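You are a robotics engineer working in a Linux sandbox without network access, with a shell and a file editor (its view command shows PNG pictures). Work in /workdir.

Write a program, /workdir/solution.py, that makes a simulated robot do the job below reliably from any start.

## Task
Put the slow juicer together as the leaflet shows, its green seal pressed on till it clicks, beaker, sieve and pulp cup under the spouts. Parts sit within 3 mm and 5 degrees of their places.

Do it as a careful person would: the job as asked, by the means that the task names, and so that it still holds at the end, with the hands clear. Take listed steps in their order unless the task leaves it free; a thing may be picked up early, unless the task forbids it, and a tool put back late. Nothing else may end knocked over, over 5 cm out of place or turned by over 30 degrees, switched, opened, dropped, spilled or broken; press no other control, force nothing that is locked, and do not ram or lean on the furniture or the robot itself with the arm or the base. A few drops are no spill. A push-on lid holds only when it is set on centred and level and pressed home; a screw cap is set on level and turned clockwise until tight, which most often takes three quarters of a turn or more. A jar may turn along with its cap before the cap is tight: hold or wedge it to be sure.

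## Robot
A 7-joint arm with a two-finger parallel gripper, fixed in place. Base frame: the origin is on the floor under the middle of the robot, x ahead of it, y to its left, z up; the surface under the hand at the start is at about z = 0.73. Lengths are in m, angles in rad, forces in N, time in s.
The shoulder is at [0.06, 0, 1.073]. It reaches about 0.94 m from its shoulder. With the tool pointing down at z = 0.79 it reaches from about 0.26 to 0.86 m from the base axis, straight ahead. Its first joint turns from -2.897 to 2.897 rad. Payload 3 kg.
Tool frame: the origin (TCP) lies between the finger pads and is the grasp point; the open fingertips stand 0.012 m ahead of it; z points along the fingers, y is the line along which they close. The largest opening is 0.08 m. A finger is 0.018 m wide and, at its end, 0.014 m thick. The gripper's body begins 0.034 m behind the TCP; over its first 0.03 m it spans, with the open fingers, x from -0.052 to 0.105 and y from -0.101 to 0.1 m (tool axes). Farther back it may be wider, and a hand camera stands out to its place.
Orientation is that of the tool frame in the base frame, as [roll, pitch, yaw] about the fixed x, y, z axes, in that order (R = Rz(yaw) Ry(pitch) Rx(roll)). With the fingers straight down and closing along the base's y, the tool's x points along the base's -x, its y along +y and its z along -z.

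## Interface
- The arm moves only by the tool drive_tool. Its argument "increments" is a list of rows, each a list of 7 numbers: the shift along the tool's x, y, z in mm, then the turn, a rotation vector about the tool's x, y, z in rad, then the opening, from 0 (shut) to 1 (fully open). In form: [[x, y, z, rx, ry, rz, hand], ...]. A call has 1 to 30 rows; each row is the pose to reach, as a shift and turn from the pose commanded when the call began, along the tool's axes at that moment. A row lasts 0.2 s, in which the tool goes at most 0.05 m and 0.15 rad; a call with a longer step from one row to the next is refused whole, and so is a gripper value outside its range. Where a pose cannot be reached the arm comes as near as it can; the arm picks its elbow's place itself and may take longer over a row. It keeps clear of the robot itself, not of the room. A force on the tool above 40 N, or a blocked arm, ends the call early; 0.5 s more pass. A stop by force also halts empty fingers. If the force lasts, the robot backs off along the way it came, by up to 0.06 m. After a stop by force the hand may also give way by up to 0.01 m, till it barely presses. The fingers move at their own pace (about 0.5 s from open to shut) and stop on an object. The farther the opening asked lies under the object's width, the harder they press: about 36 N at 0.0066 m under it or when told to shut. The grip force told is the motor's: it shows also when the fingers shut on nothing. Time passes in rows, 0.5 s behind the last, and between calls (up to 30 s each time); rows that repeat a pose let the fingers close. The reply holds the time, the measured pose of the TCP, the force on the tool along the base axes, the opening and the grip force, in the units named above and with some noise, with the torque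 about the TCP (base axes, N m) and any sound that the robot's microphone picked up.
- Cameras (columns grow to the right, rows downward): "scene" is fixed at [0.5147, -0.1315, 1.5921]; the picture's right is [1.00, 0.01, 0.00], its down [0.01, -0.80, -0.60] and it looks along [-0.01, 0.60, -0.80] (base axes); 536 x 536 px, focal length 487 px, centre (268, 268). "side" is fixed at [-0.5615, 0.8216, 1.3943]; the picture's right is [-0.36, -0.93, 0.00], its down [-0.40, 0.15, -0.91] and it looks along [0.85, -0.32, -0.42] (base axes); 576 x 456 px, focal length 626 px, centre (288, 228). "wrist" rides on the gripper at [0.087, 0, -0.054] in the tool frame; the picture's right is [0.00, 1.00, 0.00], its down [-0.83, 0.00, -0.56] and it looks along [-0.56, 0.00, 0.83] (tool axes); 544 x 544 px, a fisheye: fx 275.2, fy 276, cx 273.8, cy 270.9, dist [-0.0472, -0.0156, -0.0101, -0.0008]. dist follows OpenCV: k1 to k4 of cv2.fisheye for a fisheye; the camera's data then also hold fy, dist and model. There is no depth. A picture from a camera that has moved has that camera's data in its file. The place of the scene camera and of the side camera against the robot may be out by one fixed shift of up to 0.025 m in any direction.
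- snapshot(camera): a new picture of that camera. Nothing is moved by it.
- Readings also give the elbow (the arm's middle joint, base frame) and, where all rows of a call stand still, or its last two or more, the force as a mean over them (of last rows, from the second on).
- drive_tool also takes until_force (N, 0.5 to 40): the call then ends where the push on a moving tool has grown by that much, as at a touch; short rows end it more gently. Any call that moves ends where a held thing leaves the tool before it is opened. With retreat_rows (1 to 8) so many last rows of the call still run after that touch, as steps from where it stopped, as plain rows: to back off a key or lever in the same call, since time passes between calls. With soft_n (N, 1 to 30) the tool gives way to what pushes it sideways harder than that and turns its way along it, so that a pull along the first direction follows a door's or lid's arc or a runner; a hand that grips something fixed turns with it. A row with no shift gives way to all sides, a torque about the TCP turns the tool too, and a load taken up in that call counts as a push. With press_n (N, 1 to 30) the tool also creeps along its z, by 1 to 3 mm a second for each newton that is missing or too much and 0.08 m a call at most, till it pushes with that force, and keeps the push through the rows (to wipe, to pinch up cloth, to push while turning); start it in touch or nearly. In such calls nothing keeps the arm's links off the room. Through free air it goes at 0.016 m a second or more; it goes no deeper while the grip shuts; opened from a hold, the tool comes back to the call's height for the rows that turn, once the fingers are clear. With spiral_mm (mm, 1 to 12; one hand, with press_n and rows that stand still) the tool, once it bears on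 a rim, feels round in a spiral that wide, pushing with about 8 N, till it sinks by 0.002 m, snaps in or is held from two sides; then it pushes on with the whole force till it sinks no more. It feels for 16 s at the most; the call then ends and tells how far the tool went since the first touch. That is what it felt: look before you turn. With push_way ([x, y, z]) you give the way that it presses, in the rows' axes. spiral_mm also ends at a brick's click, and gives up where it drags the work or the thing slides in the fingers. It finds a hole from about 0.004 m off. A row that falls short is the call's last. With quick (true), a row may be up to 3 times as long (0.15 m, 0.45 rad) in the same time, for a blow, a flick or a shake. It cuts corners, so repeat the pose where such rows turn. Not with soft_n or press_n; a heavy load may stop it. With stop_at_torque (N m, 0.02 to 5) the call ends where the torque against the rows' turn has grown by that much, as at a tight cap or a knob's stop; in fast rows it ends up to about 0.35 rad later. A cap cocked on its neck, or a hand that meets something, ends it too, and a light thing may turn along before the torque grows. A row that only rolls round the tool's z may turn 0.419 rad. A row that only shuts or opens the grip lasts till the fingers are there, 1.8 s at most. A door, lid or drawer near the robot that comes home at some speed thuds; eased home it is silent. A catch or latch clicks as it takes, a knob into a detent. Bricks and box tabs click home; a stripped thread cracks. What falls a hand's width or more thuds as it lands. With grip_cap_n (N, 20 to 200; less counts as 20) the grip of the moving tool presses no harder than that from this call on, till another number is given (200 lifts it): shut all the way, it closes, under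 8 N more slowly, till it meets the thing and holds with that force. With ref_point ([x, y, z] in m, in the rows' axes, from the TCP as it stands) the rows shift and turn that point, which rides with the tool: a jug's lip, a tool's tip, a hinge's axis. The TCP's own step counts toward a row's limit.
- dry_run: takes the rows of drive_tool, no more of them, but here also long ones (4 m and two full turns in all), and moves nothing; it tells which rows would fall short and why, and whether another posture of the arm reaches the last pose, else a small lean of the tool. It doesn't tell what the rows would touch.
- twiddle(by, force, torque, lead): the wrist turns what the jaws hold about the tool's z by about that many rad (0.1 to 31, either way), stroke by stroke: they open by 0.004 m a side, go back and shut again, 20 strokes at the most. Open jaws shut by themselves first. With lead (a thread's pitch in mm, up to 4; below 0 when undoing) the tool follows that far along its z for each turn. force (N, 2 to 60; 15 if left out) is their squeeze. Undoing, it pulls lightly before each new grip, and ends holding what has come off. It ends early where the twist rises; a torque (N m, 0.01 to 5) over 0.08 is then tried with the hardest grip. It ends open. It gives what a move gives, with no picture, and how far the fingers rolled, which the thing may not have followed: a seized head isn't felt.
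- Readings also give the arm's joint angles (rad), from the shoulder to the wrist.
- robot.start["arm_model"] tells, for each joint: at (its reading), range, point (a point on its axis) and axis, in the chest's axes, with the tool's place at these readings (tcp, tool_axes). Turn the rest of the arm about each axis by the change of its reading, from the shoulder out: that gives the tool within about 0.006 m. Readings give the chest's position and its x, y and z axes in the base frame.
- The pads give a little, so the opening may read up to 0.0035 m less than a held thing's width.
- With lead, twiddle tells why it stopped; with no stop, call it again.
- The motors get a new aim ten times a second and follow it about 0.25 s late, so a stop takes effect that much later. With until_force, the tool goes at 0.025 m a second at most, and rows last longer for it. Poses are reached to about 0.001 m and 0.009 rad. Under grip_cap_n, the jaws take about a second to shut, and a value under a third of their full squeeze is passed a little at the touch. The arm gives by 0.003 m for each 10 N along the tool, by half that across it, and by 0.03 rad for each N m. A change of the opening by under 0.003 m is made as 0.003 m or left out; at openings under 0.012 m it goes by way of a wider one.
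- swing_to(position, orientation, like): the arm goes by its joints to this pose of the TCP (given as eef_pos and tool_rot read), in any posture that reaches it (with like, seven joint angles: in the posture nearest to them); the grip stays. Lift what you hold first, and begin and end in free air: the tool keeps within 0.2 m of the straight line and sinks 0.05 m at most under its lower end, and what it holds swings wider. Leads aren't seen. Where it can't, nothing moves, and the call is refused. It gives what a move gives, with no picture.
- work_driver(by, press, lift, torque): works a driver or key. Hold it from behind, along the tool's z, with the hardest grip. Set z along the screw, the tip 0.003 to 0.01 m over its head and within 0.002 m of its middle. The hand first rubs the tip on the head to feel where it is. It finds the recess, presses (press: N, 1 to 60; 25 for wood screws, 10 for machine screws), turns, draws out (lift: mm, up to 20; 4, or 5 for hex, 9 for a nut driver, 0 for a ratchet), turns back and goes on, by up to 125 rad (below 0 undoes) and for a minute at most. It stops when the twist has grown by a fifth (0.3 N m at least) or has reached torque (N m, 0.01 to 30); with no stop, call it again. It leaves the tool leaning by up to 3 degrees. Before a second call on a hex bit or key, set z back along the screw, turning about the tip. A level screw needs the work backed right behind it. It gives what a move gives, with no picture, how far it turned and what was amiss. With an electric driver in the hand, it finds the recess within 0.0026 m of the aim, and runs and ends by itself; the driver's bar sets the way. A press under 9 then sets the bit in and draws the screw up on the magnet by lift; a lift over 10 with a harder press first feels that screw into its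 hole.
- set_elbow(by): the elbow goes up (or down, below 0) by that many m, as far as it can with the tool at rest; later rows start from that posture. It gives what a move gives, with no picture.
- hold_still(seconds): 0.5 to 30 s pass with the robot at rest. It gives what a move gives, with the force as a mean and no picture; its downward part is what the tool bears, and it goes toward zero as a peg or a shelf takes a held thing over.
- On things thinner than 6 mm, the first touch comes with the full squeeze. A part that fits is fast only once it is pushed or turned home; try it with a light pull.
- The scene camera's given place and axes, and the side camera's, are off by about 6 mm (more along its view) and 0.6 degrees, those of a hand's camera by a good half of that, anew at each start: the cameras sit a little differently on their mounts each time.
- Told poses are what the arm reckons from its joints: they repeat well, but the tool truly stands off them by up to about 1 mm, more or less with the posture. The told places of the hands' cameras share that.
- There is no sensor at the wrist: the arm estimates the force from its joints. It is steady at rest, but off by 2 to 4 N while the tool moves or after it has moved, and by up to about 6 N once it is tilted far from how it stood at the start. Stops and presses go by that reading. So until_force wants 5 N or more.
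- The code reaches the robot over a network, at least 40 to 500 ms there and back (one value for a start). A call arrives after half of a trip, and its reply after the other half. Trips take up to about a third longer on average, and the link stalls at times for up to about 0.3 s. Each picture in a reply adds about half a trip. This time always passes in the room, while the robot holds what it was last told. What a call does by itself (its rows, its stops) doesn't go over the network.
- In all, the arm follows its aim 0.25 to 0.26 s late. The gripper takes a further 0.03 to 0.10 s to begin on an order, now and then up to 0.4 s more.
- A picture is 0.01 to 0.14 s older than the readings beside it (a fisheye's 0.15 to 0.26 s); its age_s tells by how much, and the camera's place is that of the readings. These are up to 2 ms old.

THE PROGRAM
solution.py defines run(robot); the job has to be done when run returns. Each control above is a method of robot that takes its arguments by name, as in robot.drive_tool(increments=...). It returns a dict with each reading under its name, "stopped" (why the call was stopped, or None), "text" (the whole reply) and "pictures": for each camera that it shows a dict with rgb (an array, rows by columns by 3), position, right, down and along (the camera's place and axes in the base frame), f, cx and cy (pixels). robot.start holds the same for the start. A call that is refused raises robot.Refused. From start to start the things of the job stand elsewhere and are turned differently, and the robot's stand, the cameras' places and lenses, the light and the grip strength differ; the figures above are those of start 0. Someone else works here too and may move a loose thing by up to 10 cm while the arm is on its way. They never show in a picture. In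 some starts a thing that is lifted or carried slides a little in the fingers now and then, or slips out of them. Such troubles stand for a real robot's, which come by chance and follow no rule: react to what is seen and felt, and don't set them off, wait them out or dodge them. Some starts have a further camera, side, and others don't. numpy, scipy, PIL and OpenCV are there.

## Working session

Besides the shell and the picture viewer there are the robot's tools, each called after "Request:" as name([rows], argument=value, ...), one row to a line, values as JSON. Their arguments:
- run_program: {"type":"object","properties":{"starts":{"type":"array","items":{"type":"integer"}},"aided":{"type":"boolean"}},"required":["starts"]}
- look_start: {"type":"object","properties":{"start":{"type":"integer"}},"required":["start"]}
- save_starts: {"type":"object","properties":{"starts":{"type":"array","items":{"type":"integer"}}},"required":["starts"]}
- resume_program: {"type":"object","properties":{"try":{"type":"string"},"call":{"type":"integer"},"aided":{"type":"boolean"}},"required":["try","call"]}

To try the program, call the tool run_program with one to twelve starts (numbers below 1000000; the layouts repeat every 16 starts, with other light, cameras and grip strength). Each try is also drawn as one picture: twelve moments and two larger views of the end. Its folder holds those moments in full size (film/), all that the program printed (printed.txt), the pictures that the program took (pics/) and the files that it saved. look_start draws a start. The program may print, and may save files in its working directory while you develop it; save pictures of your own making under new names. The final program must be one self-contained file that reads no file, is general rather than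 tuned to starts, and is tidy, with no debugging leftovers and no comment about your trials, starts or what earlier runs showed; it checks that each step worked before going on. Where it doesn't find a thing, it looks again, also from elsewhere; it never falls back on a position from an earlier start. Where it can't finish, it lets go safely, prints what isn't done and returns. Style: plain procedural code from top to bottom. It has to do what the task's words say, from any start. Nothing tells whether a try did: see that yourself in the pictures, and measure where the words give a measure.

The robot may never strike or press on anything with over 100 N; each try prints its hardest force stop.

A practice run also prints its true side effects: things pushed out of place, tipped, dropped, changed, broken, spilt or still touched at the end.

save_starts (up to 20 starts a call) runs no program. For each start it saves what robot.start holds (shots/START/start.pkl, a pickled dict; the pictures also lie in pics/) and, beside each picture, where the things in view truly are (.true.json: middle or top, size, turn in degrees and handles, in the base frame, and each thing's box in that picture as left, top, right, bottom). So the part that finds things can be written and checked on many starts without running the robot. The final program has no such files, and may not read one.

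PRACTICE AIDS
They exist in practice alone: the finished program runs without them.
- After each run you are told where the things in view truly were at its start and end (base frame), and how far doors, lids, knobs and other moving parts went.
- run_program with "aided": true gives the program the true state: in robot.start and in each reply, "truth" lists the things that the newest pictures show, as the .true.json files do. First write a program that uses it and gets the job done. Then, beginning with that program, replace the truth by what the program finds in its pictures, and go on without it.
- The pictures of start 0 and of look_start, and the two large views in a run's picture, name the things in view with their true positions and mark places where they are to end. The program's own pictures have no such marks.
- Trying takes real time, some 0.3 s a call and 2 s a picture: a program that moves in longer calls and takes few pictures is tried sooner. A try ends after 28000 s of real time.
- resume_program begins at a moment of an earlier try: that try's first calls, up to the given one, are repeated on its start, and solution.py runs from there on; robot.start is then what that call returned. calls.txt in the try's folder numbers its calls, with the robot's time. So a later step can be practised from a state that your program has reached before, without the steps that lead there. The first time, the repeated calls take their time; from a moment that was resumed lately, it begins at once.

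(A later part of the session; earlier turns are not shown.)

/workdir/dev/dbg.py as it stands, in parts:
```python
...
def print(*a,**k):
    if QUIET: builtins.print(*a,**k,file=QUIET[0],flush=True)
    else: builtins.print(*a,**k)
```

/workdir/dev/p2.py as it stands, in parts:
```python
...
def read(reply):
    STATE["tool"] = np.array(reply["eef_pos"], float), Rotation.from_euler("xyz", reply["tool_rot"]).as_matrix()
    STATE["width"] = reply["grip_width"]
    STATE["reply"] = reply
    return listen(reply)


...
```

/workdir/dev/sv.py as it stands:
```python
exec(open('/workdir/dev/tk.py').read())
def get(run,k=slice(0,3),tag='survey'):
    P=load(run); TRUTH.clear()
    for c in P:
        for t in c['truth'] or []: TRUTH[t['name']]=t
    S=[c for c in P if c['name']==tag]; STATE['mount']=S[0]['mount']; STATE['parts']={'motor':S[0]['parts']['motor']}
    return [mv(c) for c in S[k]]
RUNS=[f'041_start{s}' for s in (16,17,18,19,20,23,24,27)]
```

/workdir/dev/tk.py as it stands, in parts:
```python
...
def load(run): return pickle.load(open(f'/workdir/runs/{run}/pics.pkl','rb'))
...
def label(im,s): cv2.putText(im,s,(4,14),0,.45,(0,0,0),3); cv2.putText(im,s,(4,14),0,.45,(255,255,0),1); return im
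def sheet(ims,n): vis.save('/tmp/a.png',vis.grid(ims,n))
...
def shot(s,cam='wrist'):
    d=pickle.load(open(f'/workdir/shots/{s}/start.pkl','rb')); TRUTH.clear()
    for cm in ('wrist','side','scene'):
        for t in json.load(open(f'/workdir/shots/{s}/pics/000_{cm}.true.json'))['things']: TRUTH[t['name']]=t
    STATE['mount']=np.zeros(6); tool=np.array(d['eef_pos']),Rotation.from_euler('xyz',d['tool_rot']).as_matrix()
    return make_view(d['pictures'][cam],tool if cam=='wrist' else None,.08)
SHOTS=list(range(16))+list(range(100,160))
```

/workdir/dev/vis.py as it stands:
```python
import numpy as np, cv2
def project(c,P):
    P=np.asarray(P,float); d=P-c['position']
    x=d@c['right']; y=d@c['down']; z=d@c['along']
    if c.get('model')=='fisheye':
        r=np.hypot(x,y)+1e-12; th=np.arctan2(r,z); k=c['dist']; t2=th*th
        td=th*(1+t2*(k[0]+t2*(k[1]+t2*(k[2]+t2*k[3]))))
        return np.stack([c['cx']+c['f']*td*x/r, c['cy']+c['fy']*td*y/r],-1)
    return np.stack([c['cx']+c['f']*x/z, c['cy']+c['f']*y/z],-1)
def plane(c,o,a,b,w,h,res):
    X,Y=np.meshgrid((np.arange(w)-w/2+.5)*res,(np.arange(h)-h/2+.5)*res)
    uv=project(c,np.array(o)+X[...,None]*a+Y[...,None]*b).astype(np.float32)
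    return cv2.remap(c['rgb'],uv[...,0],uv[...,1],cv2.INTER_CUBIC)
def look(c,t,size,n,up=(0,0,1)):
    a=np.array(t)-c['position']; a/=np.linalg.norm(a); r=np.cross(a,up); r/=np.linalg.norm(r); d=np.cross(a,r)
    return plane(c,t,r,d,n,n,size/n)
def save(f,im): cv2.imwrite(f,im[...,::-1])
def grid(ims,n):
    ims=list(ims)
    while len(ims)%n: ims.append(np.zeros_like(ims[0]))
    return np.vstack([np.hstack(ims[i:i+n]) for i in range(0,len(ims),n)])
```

```bash
cd /workdir; cat dev/p4.py
```

```text
# ---------------------------------------------------------------- taking a part
# spot: where the TCP goes, in the part's frame; jaws: opening on the way in, opening asked, width held (mm)
GRIPS = {
    "beaker": dict(spot=(0, 0, 78), jaws=(80, 0, 71)),
    "cup": dict(spot=(0, 0, 78), jaws=(80, 0, 71)),
    "sieve": dict(spot=(0, 0, 25), jaws=(80, 0, 73)),
    "bowl": dict(spot=(54.5, 0, 66), jaws=(30, 0, 3)),
    "stopper": dict(spot=(0, 0, 24), jaws=(36, 0, 17)),
    "seal": dict(spot=(0, 0, 14.5), jaws=(44, 31, 31)),
    "frame": dict(spot=(0, 0, 59), jaws=(46, 80, 65)),
    "strainer": dict(spot=(0, 0, 65), jaws=(34, 80, 50)),
    "auger": dict(spot=(0, 0, 73), jaws=(40, 0, 19.5)),
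    "lid": dict(spot=(0, -16, 86), jaws=(64, 0, 42)),
    "pusher": dict(spot=(0, 0, 78), jaws=(64, 0, 43)),
}
HEADINGS = np.radians(np.arange(0, 360, 10))


def is_plumb(tool):
    return tool[1][2, 2] < -0.998


def toward_back():
    return bearing(STATE["parts"]["motor"][1][:, 1])


def ground_under(name, pose):
    return pose[0] - (0 if is_upright(pose) else girth(name)) * Z


def grip_pose(name, heading, lean):
    """The tool's pose that takes a part, with the fingertips just clear of the ground."""
    place, axes = pose = STATE["parts"][name]
    tool = place + axes @ GRIPS[name]["spot"] * MM, hand_axes(heading, lean)
    lowest = ground_under(name, pose)[2] + (2 + 12 * np.cos(lean) + 9 * abs(np.sin(lean))) * MM
    return at_height(tool, max(tool[0][2], lowest))


def ways_to_take(name, without=None):
    """The headings and leans of the hand that can take a part where it is, with their costs."""
    way_in, _, width = GRIPS[name]["jaws"]
    cylinders, opening, axes = columns(skip=[name, without]), max(way_in, width) * MM, STATE["parts"][name][1]
    liked = bearing(axes[:, 1]) if "boxes" in SHAPES[name] else toward_back()
    if not is_upright(STATE["parts"][name]):
        ways = [(bearing(axes[:, 2]), np.radians(-32)), (bearing(-axes[:, 2]), np.radians(20))]
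    elif name in ("seal", "stopper"):
        ways = [(heading, lean) for heading in np.radians(np.arange(0, 360, 5)) for lean in np.radians(np.arange(-45, 21, 5))]
    else:
        headings = (liked, liked + np.pi) if name == "bowl" else HEADINGS
        ways = [(heading, lean) for heading in headings for lean in np.radians([0, -10, 10, -20, 20])]
    return [(tool_cost(grip_pose(name, heading, lean), opening, cylinders) + 0.1 * abs(wrap(heading - liked))
             + 2 * (name == "seal" and lean != 0), (heading, lean)) for heading, lean in ways]


def check_hold():
    if abs(STATE["width"] / MM - GRIPS[STATE["held"]]["jaws"][2]) > 2.5:
        st("NOT HELD")  # DEV
        raise Setback("it is not between the fingers")


def take(name):
    way_in, asked, _ = np.array(GRIPS[name]["jaws"]) * MM
    heading, lean = cheapest(ways_to_take(name))
    TAG[0] = "take " + name  # DEV
    STATE["opening"], expected = WIDEST, STATE["parts"][name][0]
    travel(within_reach(shifted(grip_pose(name, heading, lean), 0.05 * Z)))
    DBG.clear()  # DEV
    found = find(name, [look()], expected, 0.03)
    print("   take", name, np.degrees([heading, lean]).round(), err(name), [(round(d[1], 2), round(d[2], 2)) for d in DBG])  # DEV
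    if not found or np.linalg.norm(STATE["parts"][name][0] - expected) > 0.012:
        raise Setback("it is no longer where it was")
    STATE["opening"], tool = way_in, grip_pose(name, heading, lean)
    settle(shifted(tool, 0.025 * Z), within=0.5 * MM)
    move(tool)
    set_jaws(asked, 200 if name == "auger" else 30)
    st("gripped " + name)  # DEV
    pose = STATE["parts"].pop(name)
    STATE["vacated"].append((girth(name), ground_under(name, pose)))
    STATE["held"], STATE["stance"], STATE["grip"] = name, pose, compose(inverse(STATE["tool"]), pose)
    check_hold()
    move(within_reach(shifted(STATE["tool"], 0.03 * Z)))
    check_hold()


def let_go():
    """Open the fingers where they are and draw them out."""
    name = STATE["held"]
    STATE["parts"][name], STATE["held"] = compose(STATE["tool"], STATE["grip"]), None
    set_jaws(GRIPS[name]["jaws"][0] * MM)
    move(within_reach(shifted(STATE["tool"], 0.04 * Z)))


# ---------------------------------------------------------------- placing a part
# The part that carries it, its foot in that part's frame, and the depth to which it goes in (mm).
HOMES = {"beaker": ("motor", SEAT["beaker"], 5), "cup": ("motor", SEAT["cup"], 5), "sieve": ("beaker", (0, 0, 66), 18),
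         "bowl": ("motor", (0, 0, 122), 44), "stopper": ("bowl", (-66, -46, 27), 10), "seal": ("bowl", (0, 0, 11), 25),
         "frame": ("bowl", (0, 0, 10), 66), "strainer": ("bowl", (0, 0, 10), 66), "auger": ("bowl", (0, 0, 10), 66),
         "lid": ("bowl", (0, 0, 69), 18), "pusher": ("lid", (0, -16, 29), 67)}
INSIDE = ("seal", "frame", "strainer", "auger")
SEARCH = [np.zeros(3)] + [radius * MM * turn(angle * Z) @ X for radius in (1.2, 2.4) for angle in np.radians([0, 180, 120, 300, 60, 240])]


def home(name):
    host, offset, _ = HOMES[name]
    return compose(STATE["parts"][host], (np.array(offset) * MM, np.eye(3)))


def tool_for(target):
    return compose(target, inverse(STATE["grip"]))


def ways_to_put(target, skip=()):
    """The turns of the held part at a target that the hand can manage, with their costs."""
    cylinders, options = columns(skip), []
    for spin in [0] if "boxes" in SHAPES[STATE["held"]] else HEADINGS:
        pose = target[0], turn(spin * Z) @ target[1]
        tool = tool_for(pose)
        cost = tool_cost(tool, STATE["width"] + 0.008, cylinders) + 0.1 * abs(wrap(as_numbers(tool)[6] - toward_back()))
        options.append((cost, pose))
    return options


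def set_down(avoid=None):
    """Set the held part down as it was, on a handy place that it or a wider part has left free."""
    name, stance, cylinders, options = STATE["held"], STATE["stance"], columns(), []
    for radius, ground in STATE["vacated"]:
        if radius >= girth(name) and gap_to(cylinders, ground[None]) > girth(name) - 5 * MM:
            handy = tool_cost((ground + GRIPS[name]["spot"][2] * MM * Z, hand_axes(toward_back())), WIDEST, cylinders)
            extra = min(handy, 10) + 20 * (avoid is not None and np.linalg.norm(ground - avoid) < 0.03)
            target = ground + stance[0] - ground_under(name, stance), stance[1]
            options += [(cost + extra, pose) for cost, pose in ways_to_put(target)]
    tool = tool_for(cheapest(options))
    travel(within_reach(shifted(tool, 0.015 * Z)))
    move(shifted(tool, 0.01 * Z))
    feel(-0.016 * Z)
    st(f"set down {name} high by {(STATE['tool'][0][2] - tool[0][2]) * 1000:.1f}")  # DEV
    let_go()


def bring_over(name):
    """Carry the held part above its place and measure it there; gives the tool's pose that puts it home."""
    TAG[0] = "put " + name  # DEV
    target = cheapest(ways_to_put(home(name), ("motor", "bowl", *INSIDE) if name in INSIDE else ()))
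    travel(shifted(tool_for(target), (HOMES[name][2] + 15) * MM * Z))
    check_hold()
    if measure_grip() < 0.3:
        raise Setback("it does not sit right in the fingers")
    return tool_for(target)


def lower(tool, depth, slack):
    """Lower the held part to a pose of the tool, trying round about wherever it catches."""
    lift = depth + 4 * MM
    for offset in SEARCH:
        settle(shifted(tool, offset + lift * Z))
        touched = feel(-(lift + 5 * MM) * Z, step=4 * MM)
        high = STATE["tool"][0][2] - tool[0][2]
        st(f"down {STATE['held']} {(offset * 1000).round(1)}: high by {high * 1000:.1f}")  # DEV
        if not touched:
            raise Setback("there is nothing under it")
        if high < slack:
            return
        lift = high + 4 * MM
    raise Setback("it does not go in")


def put_plain(name):
    lower(bring_over(name), HOMES[name][2] * MM, (2.2 if name in SEAT else 3.5) * MM)
    let_go()


def sits_right(name):
    """Look at a part's place and tell whether the part is in it."""
    TAG[0] = "inspect " + name  # DEV
    STATE["opening"], target = WIDEST, home(name)
    STATE["parts"][name] = target
    headings = (toward_back() + np.pi / 2, toward_back()) if name in ("bowl", "lid") else (as_numbers(STATE["tool"])[6],)
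    views = close_views(name, headings, 0.04)
    (place, axes), support = fit_pose(SHAPES[name], views, target, (0.002, 0.002, 0.002, 0.03, 0.03, 0.03), (6, 4, 3, 2, 2),
                                      others=neighbours(name))
    spin = wrap(bearing(axes[:, 0]) - bearing(target[1][:, 0]))
    print("   inspect", name, ((place - target[0]) * 1000).round(1), np.degrees(turn_between(target[1], axes)).round(1), round(support, 2), err(name)); show(name)  # DEV
    STATE["parts"][name] = np.r_[place[:2], target[0][2]], turn(spin * Z) @ target[1]
    return support > 0.4 and np.linalg.norm(place - target[0]) < 4 * MM and np.linalg.norm(tipping(Z, axes[:, 2])) < 0.09


def press(force, deepest=0.0, drift=np.zeros(3), steps=1):
    """Press down in short steps, drifting sideways over so many of them, until the force, a depth or a click."""
    (place, axes), clicks = STATE["tool"], STATE["clicks"]
    for step in range(1, 16):
        sink = 2 * MM * (STATE["reply"]["contact_force"][2] < force)
        aim = np.r_[(place + drift * min(1, step / steps))[:2], STATE["tool"][0][2] - sink]
        stopped = send([(aim, axes)] * 3)
        LOG.append(f"{(STATE['tool'][0][2] - place[2]) * 1000:.1f}@{STATE['reply']['contact_force'][2]:.0f}")  # DEV
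        if stopped or STATE["clicks"] > clicks or STATE["tool"][0][2] < deepest:
            break
        if step >= steps and STATE["reply"]["contact_force"][2] > force:
            break
    print("      press", " ".join(LOG)); LOG.clear()  # DEV


def unload():
    send([shifted(STATE["tool"], 0.012 * Z)] * 3)


# ---------------------------------------------------------------- the stopper
STOPPER_HEAD = dict(body=[(0, 8), (8.8, 8), (8.8, 20.6), (7.5, 22), (0, 22)])
BOWL_GIVE = 2.3 * MM  # so far the socket moves outward as the bowl tips under a push


def outward():
    return unit((home("stopper")[0] - STATE["parts"]["bowl"][0]) * (1, 1, 0))


def put_stopper(name):
    tool = bring_over(name)
    lower(tool, HOMES[name][2] * MM, 8 * MM)
    press(12, tool[0][2] - 2 * MM, BOWL_GIVE * outward(), 4)
    let_go()


def see_stopper(name):
    """Measure the stopper from two sides and tell whether it is in its socket."""
    TAG[0] = "see stopper"  # DEV
    STATE["opening"], STATE["parts"][name] = WIDEST, home(name)
    views = close_views(name, bearing(-outward()) + np.radians([-50, 50]), 0.05)
    STATE["parts"][name], support = fit_pose(STOPPER_HEAD, views, home(name), (0.003, 0.003, 0.002, 0.3, 0.3, 0),
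                                             (8, 6, 4, 3, 2, 2), home(name)[0] + 15 * MM * Z)
    pose = STATE["parts"][name]  # DEV
    print("   stopper", ((pose[0] - home("stopper")[0]) * 1000).round(1), "lean", np.degrees(pose[1][:2, 2]).round(1), round(support, 2)); show("stopper")  # DEV
    return support > 0.55


def push_stopper_home(name):
    """Press the stopper with the shut fingertips, drawing it upright, until it sits."""
    for attempt in range(5):
        place, axes = STATE["parts"][name]
        STATE["opening"] = 0
        travel((place + 22 * MM * axes[:, 2] + 20 * MM * Z, hand_axes(bearing(-outward()))))
        feel(-14 * MM * Z)
        press(18 + 3 * attempt, drift=BOWL_GIVE / 2 * outward() - 0.02 * axes[:, 2], steps=6)
        unload()
        if not see_stopper(name):
            raise Setback("it has left its socket")
        place, axes = STATE["parts"][name]
        if place[2] < home(name)[0][2] + 1.2 * MM and axes[2, 2] > np.cos(np.radians(2.5)):
            return
    raise Setback("it does not go home")


# ---------------------------------------------------------------- the seal
HUB = dict(body=[(0, 10), (11, 10), (11, 22), (6, 22), (6, 34), (0, 34)])
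ROCKING = ((0, 1), (0, 2), (0, 3), (1.5, 2), (1.5, 0.5), (0, 1), (-1.5, 0.5), (-1.5, 2), (0, 1.5), (0, 0), (0, -1.5), (0, 0))


def put_seal(name):
    """Pass the seal down the shaft as far as the hand fits into the bowl, and let it drop onto the hub."""
    tool = bring_over(name)
    lowest = STATE["parts"]["bowl"][0][2] + 0.042
    settle(at_height(tool, lowest + 0.011))
    feel(-0.011 * Z)
    st("seal down")  # DEV
    if STATE["tool"][0][2] > lowest + 0.004:
        raise Setback("it does not go onto the shaft")
    let_go()


def see_seal(name):
    """Measure the seal from two sides and tell whether it is round the shaft, level or cocked."""
    TAG[0] = "see seal"  # DEV
    bowl, fits = STATE["parts"]["bowl"], []
    STATE["opening"] = WIDEST
    views = close_views("bowl", (toward_back() + np.pi / 2, toward_back()), 0.02)
    for tilt, height, aside, count in ((0, 12, 0, 1), (12, 18, 2, 8), (25, 18, 0, 8), (0, 22, 3, 6)):
        for way in (turn(angle * Z) @ X for angle in np.arange(count) * 2 * np.pi / count):
            guess = bowl[0] + (height * Z + aside * way) * MM, turn(np.radians(tilt) * np.cross(Z, way))
            fits.append(fit_pose(SHAPES[name], views, guess, (0.002, 0.002, 0.002, 0.15, 0.15, 0), (4, 3, 2, 2), others=[(HUB, bowl)]))
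    STATE["parts"][name], support = max(fits, key=lambda fit: fit[1])
    pose = STATE["parts"][name]  # DEV
    print("   seal", ((pose[0] - bowl[0]) * 1000).round(1), "tilt", np.degrees(np.arccos(pose[1][2, 2])).round(1), "high", np.degrees(bearing(-pose[1][:, 2])).round(), round(support, 2)); show("seal")  # DEV
    return support > 0.55


def auger_over_hub(side):
    """The tool's pose that holds the auger off the hub's middle, so that its skirt lies over one side of the seal."""
    foot = STATE["parts"]["bowl"][0] - 0.012 * side + 0.038 * Z
    tools = [(foot - axes @ STATE["grip"][0], axes) for axes in (hand_axes(bearing(side) + k * np.pi / 2) for k in (1, -1))]
    return min(tools, key=lambda tool: abs(wrist_roll(tool)))


def work_seal(side, force):
    """Draw the auger's skirt across the hub, which levels a cocked seal, till it sinks onto the seal; then press and rock."""
    travel(shifted(auger_over_hub(side), 0.045 * Z))
    if measure_grip() < 0.3:
        raise Setback("the auger does not sit right in the fingers")
    tool, clicks = auger_over_hub(side), STATE["clicks"]
    hub_top = STATE["parts"]["bowl"][0][2] + 0.022 + STATE["grip"][0][2]
    settle(tool, STATE["grip"][0], 0.5 * MM)
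    feel(-0.022 * Z)
    foot_at("touch", side)  # DEV
    press(11, min(hub_top - 0.7 * MM, STATE["tool"][0][2] - 1.4 * MM), 6 * MM * side, 12)
    foot_at("drawn", side)  # DEV
    if STATE["clicks"] == clicks and STATE["tool"][0][2] < hub_top:
        press(force, hub_top - 6 * MM)
        place, axes = STATE["tool"]
        foot = place + axes @ STATE["grip"][0]
        leans = [turn(np.radians(a * side + b * np.cross(Z, side))) @ axes for a, b in ROCKING for _ in range(2)]
        if STATE["clicks"] == clicks:
            send([(foot - lean @ STATE["grip"][0], lean) for lean in leans])
        foot_at("rocked", side)  # DEV
    unload()
    move(shifted(tool, 0.045 * Z))


def click_seal(name):
    """The fingers cannot reach the seal in the bowl, so the auger's skirt presses it on."""
    axes = STATE["parts"][name][1]
    side = unit(-axes[:, 2] * (1, 1, 0)) if axes[2, 2] < np.cos(0.1) else turn(toward_back() * Z) @ Y
    if STATE["clicks"] == 0:
        fetch("auger")
        for attempt in range(6):
            if STATE["clicks"] == 0:
                TAG[0] = "work seal"  # DEV
                work_seal(turn(2.4 * attempt * Z) @ side, min(24 + 3 * attempt, 31))
        set_down()
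    if not see_seal(name) or STATE["clicks"] == 0:
        raise Setback("it has not clicked")
    sits_right("bowl")


# ---------------------------------------------------------------- the job
ORDER = ("beaker", "cup", "sieve", "bowl", "stopper", "seal", "frame", "strainer", "auger", "lid", "pusher")
# How a part is put in, how that is checked, and how it is then pressed home.
METHODS = {"stopper": (put_stopper, see_stopper, push_stopper_home), "seal": (put_seal, see_seal, click_seal)}


def make_room(name):
    """Move aside a loose part that keeps the hand from the named one."""
    if np.isfinite(min(cost for cost, _ in ways_to_take(name))):
        return
    place = STATE["parts"][name][0]
    near = [other for other, pose in STATE["parts"].items()
            if other not in STATE["fitted"] + [name] and np.linalg.norm(pose[0] - place) < 0.25]
    other = cheapest([(min(cost for cost, _ in ways_to_take(name, other)), other) for other in near])
    take(other)
    set_down(avoid=STATE["stance"][0])


def fetch(name):
    locate(name)
    make_room(name)
    take(name)
    if name in ("seal", "auger") and not is_plumb(STATE["tool"]):
        set_down()
        take(name)


def back_off():
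    """Rise clear after a setback, and set down what is still in the hand."""
    name = STATE["held"]
    if name and abs(STATE["width"] / MM - GRIPS[name]["jaws"][2]) > 2.5:
        let_go()
    drive([within_reach(shifted(STATE["tool"], 0.07 * Z))], step=0.005)
    if STATE["held"]:
        set_down()


def persist(step, name):
    """Do a step, and begin it anew after a setback."""
    for tries_left in range(4, -1, -1):
        try:
            return step(name)
        except Setback as setback:
            print(f"{name}: {setback}")
            back_off()
            if tries_left == 0:
                raise


def place_part(name):
    """Put a part in its place, unless it has already got there."""
    put, is_there, _ = METHODS.get(name, (put_plain, sits_right, None))
    if name in STATE["parts"] and np.linalg.norm((STATE["parts"][name][0] - home(name)[0])[:2]) < 0.03:
        if is_there(name):
            return
        del STATE["parts"][name]
    fetch(name)
    mark(name + "_held")  # DEV
    put(name)
    if not is_there(name):
        raise Setback("it is not in its place")


def install(name):
    STATE["clicks"] = 0
    persist(place_part, name)
    STATE["fitted"].append(name)
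    if name in METHODS:
        mark(name + "_in")  # DEV
        persist(METHODS[name][2], name)
    mark(name)  # DEV


def begin(robot):
    STATE["robot"] = robot
    read(robot.start)
    STATE["opening"] = min(STATE["width"], WIDEST)
    note_truth(robot.start)  # DEV
```

```bash
cd /workdir; cat dev/tk.py; cat lg.sh callat.sh; cat /tmp/t20.py; ls runs | tail -20; df -h . | tail -1
```

```text
import sys,pickle; sys.path.insert(0,'/workdir/dev')
exec(''.join(open(f'/workdir/dev/{f}.py').read() for f in ('p1','p1b','dbg','p2','p3','p4')))
import vis
np.set_printoptions(precision=2,suppress=True,linewidth=200)
U=np.array([1,-1,0])/2**.5; V=np.array([1,1,0])/2**.5
def load(run): return pickle.load(open(f'/workdir/runs/{run}/pics.pkl','rb'))
def mv(c): return make_view(c,c['tool'],c.get('width',0.08))
def crop(v,t,size,n,draw=(),up=None):
    eye=camera(v)[0]; a=unit(t-eye); r=unit(np.cross(a,up if up is not None else Z if abs(a[2])<.995 else V)); d=np.cross(a,r)
    g=(np.arange(n)-n/2+.5)*size/n; P=t+g[None,:,None]*r+g[:,None,None]*d
    im=sample(np.ascontiguousarray(v['rgb']),project(v,P)).copy()
    for it in draw:
        p=outline(it[0],it[1],v)[0] if isinstance(it,tuple) else it
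        q=eye+(p-eye)*(((t-eye)@a)/((p-eye)@a))[:,None]-t
        for x,y in zip(q@r,q@d): cv2.circle(im,(int(round((x/size*n+n/2-.5)*16)),int(round((y/size*n+n/2-.5)*16))),14,(255,0,255),-1,cv2.LINE_AA,4)
    return im
def label(im,s): cv2.putText(im,s,(4,14),0,.45,(0,0,0),3); cv2.putText(im,s,(4,14),0,.45,(255,255,0),1); return im
def sheet(ims,n): vis.save('/tmp/a.png',vis.grid(ims,n))
import os
def pics(lo,tags,hi=999):
    for r in sorted(os.listdir('/workdir/runs')):
        if not os.path.exists(f'/workdir/runs/{r}/pics.pkl') or not lo<=int(r[:3])<=hi: continue
        for c in load(r):
            if any(c['name'].startswith(t) for t in tags):
                TRUTH.clear()
                for t in c['truth'] or []: TRUTH[t['name']]=t
                SEEN[:]=list(TRUTH)
                STATE.update(mount=c['mount'],held=c['held'],tool=c['tool'],width=c['width'],grip=c['grip'],parts=dict(c['parts'])); DBG.clear()
                yield r[:3]+'_'+r.split('start')[1],c
import json
def shot(s,cam='wrist'):
    d=pickle.load(open(f'/workdir/shots/{s}/start.pkl','rb')); TRUTH.clear()
    for cm in ('wrist','side','scene'):
        for t in json.load(open(f'/workdir/shots/{s}/pics/000_{cm}.true.json'))['things']: TRUTH[t['name']]=t
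    STATE['mount']=np.zeros(6); tool=np.array(d['eef_pos']),Rotation.from_euler('xyz',d['tool_rot']).as_matrix()
    return make_view(d['pictures'][cam],tool if cam=='wrist' else None,.08)
SHOTS=list(range(16))+list(range(100,160))
#!/bin/bash
# lg.sh run from-pattern [n] : compact log
grep -v "^      truth\|^MARK\|^  File\|^    [a-z^~]" runs/$1/log.txt | sed -n "/$2/,\$p" | head -${3:-60} | sed 's/  */ /g; s/\[ /[/g; s/ \]/]/g; s/, /,/g' | cut -c1-${4:-190}
#!/bin/bash
# callat.sh run label : call number of a mark
t=$(grep "^MARK $2 " /workdir/runs/$1/log.txt | tail -1 | cut -d' ' -f3); grep -E "[ =]$t( |s|$|:)" /workdir/runs/$1/calls.txt | cut -c1-120
exec(open('/workdir/dev/tk.py').read())
# true vs false merits over survey sets, locate and take views
def evalone(n,vs,mid,span):
    DBG.clear(); tp=true_pose(n); keepp=STATE['parts'].get(n); ok=find(n,vs,mid,span)
    tr=[d for d in DBG if np.linalg.norm((d[3]-tp[0])[:2])<.02]; fa=[d for d in DBG if np.linalg.norm((d[3]-tp[0])[:2])>=.03]
    e=np.linalg.norm((STATE['parts'][n][0]-tp[0])[:2])*1000 if ok else -1
    if ok and n in('bowl','lid') and abs(np.degrees(turn_between(tp[1],STATE['parts'][n][1])[2]))>3: e+=100
    STATE['parts'][n]=tp
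    return max([(d[1]+d[2],d[1],d[2]) for d in tr],default=(0,0,0)),max([d[1]+d[2] for d in fa],default=0),e
names=sys.argv[2:]; lo=int(sys.argv[1]); res={n:[] for n in names}; sets={}
def others(n):
    STATE['parts']={k:true_pose(k) for k in list(CUES)[:list(CUES).index(n)] if NAMES[k] in TRUTH}
for r,c in pics(lo,['survey','locate','take']):
    if c['name']=='survey':
        sets.setdefault(r,[]).append(c)
        if len(sets[r])==3:
            for q in sets[r]:
                for t in q['truth'] or []: TRUTH[t['name']]=t
            vs=[mv(q) for q in sets[r]]
            for n in names:
                if NAMES[n] in TRUTH: others(n); res[n].append((r[4:]+'S',*evalone(n,vs,c['parts']['motor'][0],.6)))
        continue
    t=c['name'].split()[1]; v=None
    for n in names:
        if NAMES[n] not in TRUTH or TRUTH[NAMES[n]]['foot_top_z'][0]>.7365 or t not in c['parts']: continue
        p=true_pose(n)[0]
        if n==t or (c['name'][0]=='l' and np.linalg.norm(p-c['parts'][t][0])<.25):
            if (r,c['name'],n) in sets: continue
            sets[r,c['name'],n]=1; v=v or mv(c); STATE['parts']=dict(c['parts'])
            res[n].append((r[4:]+(c['name'][0].upper() if n==t else 'n'),*evalone(n,[v],p,.03 if c['name'][0]=='t' else .13)))
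for n,o in res.items():
    o.sort(key=lambda x:x[1][0]); own=[x for x in o if x[0][-1]!='n']; nb=[x for x in o if x[0][-1]=='n']
    print(n,len(own),'low:',' '.join(f"{a}:{t[1]:.2f}+{t[2]:.2f}({e:.0f})" for a,t,f,e in own[:7]),'| med',round(own[len(own)//2][1][0],2))
    print('    neighbours',len(nb),' '.join(f"{a}:{t[1]:.2f}+{t[2]:.2f}({e:.0f})" for a,t,f,e in nb[:5]))
    print('    false:',' '.join(f"{a}:{f:.2f}" for a,t,f,e in sorted(o,key=lambda x:-x[2])[:5]),' wrong:',[(a,round(e)) for a,t,f,e in o if e>7])
039_start13
040_start13
041_start16
041_start17
041_start18
041_start19
041_start20
041_start23
041_start24
041_start27
042_start13
043_start13
044_start13
045_start13
046_start13
047_start13
048_start32
048_start37
048_start40
048_start43
/dev/vda        252G  3.1G   79G   4% /
```

```bash
cd /workdir; (time python3 /tmp/t20.py 41 bowl lid stopper) 2>&1 | cut -c1-260 & (python3 /tmp/t20.py 41 beaker frame auger seal sieve 2>&1 | cut -c1-260 > /tmp/o2.txt); wait; cat /tmp/o2.txt; cat /tmp/t3.py
```

```text
bowl 22 low: 40S:0.00+0.00(-1) 43S:0.60+0.45(1) 43L:0.65+0.41(1) 43T:0.57+0.50(1) 16S:0.66+0.42(3) 37L:0.60+0.53(0) 13L:0.59+0.56(1) | med 1.18
    neighbours 0 
    false: 40S:0.00 43S:0.00 43L:0.00 43T:0.00 16S:0.00  wrong: []
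lid 16 low: 43S:0.59+0.34(1) 40S:0.56+0.39(2) 16S:0.60+0.40(3) 13L:0.62+0.45(0) 19S:0.67+0.41(3) 20S:0.69+0.48(3) 23S:0.68+0.54(1) | med 1.25
    neighbours 17 40n:0.00+0.00(-1) 43n:0.48+0.22(-1) 43n:0.49+0.25(-1) 43n:0.63+0.32(1) 37n:0.57+0.56(1)
    false: 37S:0.89 13S:0.86 20S:0.85 27S:0.85 13S:0.84  wrong: []
stopper 22 low: 43S:0.00+0.00(-1) 32T:0.52+0.52(19) 19S:0.67+0.59(2) 40S:0.56+0.74(3) 16S:0.72+0.60(9) 24S:0.78+0.61(2) 23S:0.84+0.70(1) | med 1.73
    neighbours 4 43n:0.00+0.00(-1) 32n:0.88+0.81(12) 13n:0.87+0.95(0) 37n:0.94+0.98(1)
    false: 37n:1.23 37L:1.20 32S:0.87 43S:0.00 43n:0.00  wrong: [('32T', 19), ('16S', 9), ('32L', 11), ('32S', 12), ('32n', 12)]

real	2m28.356s
user	2m24.603s
sys	0m1.590s
beaker 26 low: 43S:0.66+0.37(0) 43L:0.72+0.34(1) 19S:0.64+0.42(4) 40S:0.66+0.42(1) 16S:0.68+0.47(2) 13L:0.70+0.48(1) 40L:0.64+0.56(2) | med 1.25
    neighbours 0 
    false: 16S:0.83 13S:0.80 20S:0.79 13S:0.79 32S:0.75  wrong: []
frame 16 low: 20S:0.68+0.53(1) 16S:0.64+0.60(2) 19S:0.72+0.52(3) 43S:0.68+0.57(1) 40S:0.67+0.61(2) 27S:0.69+0.64(2) 13T:0.71+0.63(1) | med 1.36
    neighbours 8 43n:0.62+0.59(1) 13n:0.71+0.68(1) 37n:0.69+0.71(1) 13n:0.73+0.68(1) 13n:0.71+0.76(1)
    false: 43n:0.00 20S:0.00 16S:0.00 19S:0.00 43S:0.00  wrong: []
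auger 16 low: 13T:0.60+0.52(1) 43S:0.63+0.55(4) 40S:0.61+0.65(2) 19S:0.70+0.58(3) 16S:0.68+0.62(3) 24S:0.67+0.66(2) 17S:0.65+0.69(1) | med 1.37
    neighbours 12 43n:0.62+0.52(6) 32n:0.63+0.61(1) 32n:0.63+0.66(2) 40n:0.65+0.68(3) 43n:0.69+0.69(3)
    false: 13L:0.89 13n:0.82 20S:0.81 32n:0.80 32S:0.78  wrong: []
seal 20 low: 19S:0.69+0.57(6) 16S:0.74+0.56(2) 43S:0.68+0.68(1) 20S:0.74+0.63(4) 27S:0.74+0.77(2) 23S:0.74+0.78(0) 18S:0.74+0.80(2) | med 1.68
    neighbours 1 37n:0.82+0.86(1)
    false: 19S:0.00 16S:0.00 43S:0.00 20S:0.00 27S:0.00  wrong: []
sieve 24 low: 19S:0.88+0.58(5) 16S:0.85+0.65(2) 20S:0.91+0.64(4) 32T:0.75+0.83(1) 43S:0.85+0.73(1) 17S:0.91+0.72(2) 40S:0.89+0.76(2) | med 1.71
    neighbours 11 43n:0.78+0.78(0) 40n:0.90+0.79(2) 40n:0.90+0.84(2) 13n:0.91+0.84(1) 32n:0.89+0.86(1)
    false: 19S:0.00 16S:0.00 43n:0.00 20S:0.00 32T:0.00  wrong: []
exec(open('/workdir/dev/sv.py').read())
import time
out={}
for r in RUNS:
    vs=get(r); t0=time.time()
    for n in sys.argv[1:] or list(CUES)[1:]:
        DBG.clear(); ok=find(n,vs,STATE['parts']['motor'][0],.55); tp=true_pose(n)
        if ok:
            p=STATE['parts'][n]; wood=paint_at("wood", vs, p[0] + ring_points(girth(n) / MM + 8, 0)[0] * MM)
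            out.setdefault(n,[]).append('/'.join(f"{d[1]+d[2]:.2f}" for d in DBG)+f"({np.linalg.norm((p[0]-tp[0])[:2])*1000:.0f},z{(p[0]-tp[0])[2]*1000:.0f} w{wood:.2f}"+('' if is_upright(p) else f' LY{np.degrees(bearing(p[1][:,2])):.0f}')+')')
        else: out.setdefault(n,[]).append('MISS'+'/'.join(f"{d[1]+d[2]:.2f}" for d in DBG))
    print(r,round(time.time()-t0,1),end='; ')
print()
for n,o in out.items(): print(f'{n:9s}',' '.join(o))
```

```bash
cd /workdir; cat > /tmp/t21.py <<'E'
exec(open('/workdir/dev/tk.py').read())
# saturation share of the wrist start picture for each saved start
o=[]
for s in SHOTS:
    v=shot(s); im=np.asarray(v['rgb']); c=im[100:444,100:444]
    o.append((float((c.min(-1)>=250).mean()),float((c.max(-1)>=254).mean()),s,float(np.median(c))))
o.sort(reverse=True)
print(' '.join(f"{s}:{a:.2f}/{b:.2f}/{m:.0f}" for a,b,s,m in o[:30]))
for r in sorted(os.listdir('/workdir/runs')):
    if r[:3] in('041','048'):
        cs=[c for c in load(r) if c['name']=='survey'][:3]
        print(r,[round(float((np.asarray(c['rgb'])[100:444,100:444].min(-1)>=250).mean()),2) for c in cs])
E
python3 /tmp/t21.py
```

```text
142:0.14/0.31/188 131:0.08/0.09/164 14:0.06/0.07/149 147:0.06/0.09/153 112:0.06/0.06/154 132:0.05/0.06/146 134:0.05/0.06/152 101:0.04/0.04/134 116:0.04/0.04/144 114:0.04/0.04/152 127:0.03/0.03/144 100:0.02/0.04/141 125:0.02/0.02/133 149:0.02/0.04/134 135:0.02/0.03/140 106:0.02/0.01/129 130:0.02/0.07/151 9:0.02/0.06/147 151:0.02/0.02/147 115:0.01/0.02/145 107:0.01/0.02/141 0:0.01/0.01/140 3:0.01/0.01/142 105:0.01/0.05/137 1:0.01/0.00/138 157:0.01/0.01/133 4:0.00/0.01/143 6:0.00/0.01/127 5:0.00/0.02/123 156:0.00/0.03/128
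041_start16 [0.05, 0.04, 0.07]
041_start17 [0.05, 0.0, 0.02]
041_start18 [0.0, 0.0, 0.0]
041_start19 [0.04, 0.0, 0.03]
041_start20 [0.0, 0.0, 0.01]
041_start23 [0.0, 0.0, 0.0]
041_start24 [0.08, 0.1, 0.05]
041_start27 [0.01, 0.01, 0.02]
048_start32 [0.0, 0.0, 0.0]
048_start37 [0.0, 0.0, 0.0]
048_start40 [0.13, 0.16, 0.09]
048_start43 [0.1, 0.13, 0.11]
```

```bash
cd /workdir; cat > /tmp/t22.py <<'E'
exec(open('/workdir/dev/tk.py').read())
ims=[]
for r in ('048_start40','048_start43'):
    cs=[c for c in load(r) if c['name']=='survey'][:3]
    ims+=[label(np.asarray(c['rgb']).copy(),r) for c in cs]
sheet(ims,3)
E
python3 /tmp/t22.py; cat dev/vis.py; cat dev/sv.py
```

```text
import numpy as np, cv2
def project(c,P):
    P=np.asarray(P,float); d=P-c['position']
    x=d@c['right']; y=d@c['down']; z=d@c['along']
    if c.get('model')=='fisheye':
        r=np.hypot(x,y)+1e-12; th=np.arctan2(r,z); k=c['dist']; t2=th*th
        td=th*(1+t2*(k[0]+t2*(k[1]+t2*(k[2]+t2*k[3]))))
        return np.stack([c['cx']+c['f']*td*x/r, c['cy']+c['fy']*td*y/r],-1)
    return np.stack([c['cx']+c['f']*x/z, c['cy']+c['f']*y/z],-1)
def plane(c,o,a,b,w,h,res):
    X,Y=np.meshgrid((np.arange(w)-w/2+.5)*res,(np.arange(h)-h/2+.5)*res)
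    uv=project(c,np.array(o)+X[...,None]*a+Y[...,None]*b).astype(np.float32)
    return cv2.remap(c['rgb'],uv[...,0],uv[...,1],cv2.INTER_CUBIC)
def look(c,t,size,n,up=(0,0,1)):
    a=np.array(t)-c['position']; a/=np.linalg.norm(a); r=np.cross(a,up); r/=np.linalg.norm(r); d=np.cross(a,r)
    return plane(c,t,r,d,n,n,size/n)
def save(f,im): cv2.imwrite(f,im[...,::-1])
def grid(ims,n):
    ims=list(ims)
    while len(ims)%n: ims.append(np.zeros_like(ims[0]))
    return np.vstack([np.hstack(ims[i:i+n]) for i in range(0,len(ims),n)])
exec(open('/workdir/dev/tk.py').read())
def get(run,k=slice(0,3),tag='survey'):
    P=load(run); TRUTH.clear()
    for c in P:
        for t in c['truth'] or []: TRUTH[t['name']]=t
    S=[c for c in P if c['name']==tag]; STATE['mount']=S[0]['mount']; STATE['parts']={'motor':S[0]['parts']['motor']}
    return [mv(c) for c in S[k]]
RUNS=[f'041_start{s}' for s in (16,17,18,19,20,23,24,27)]
```

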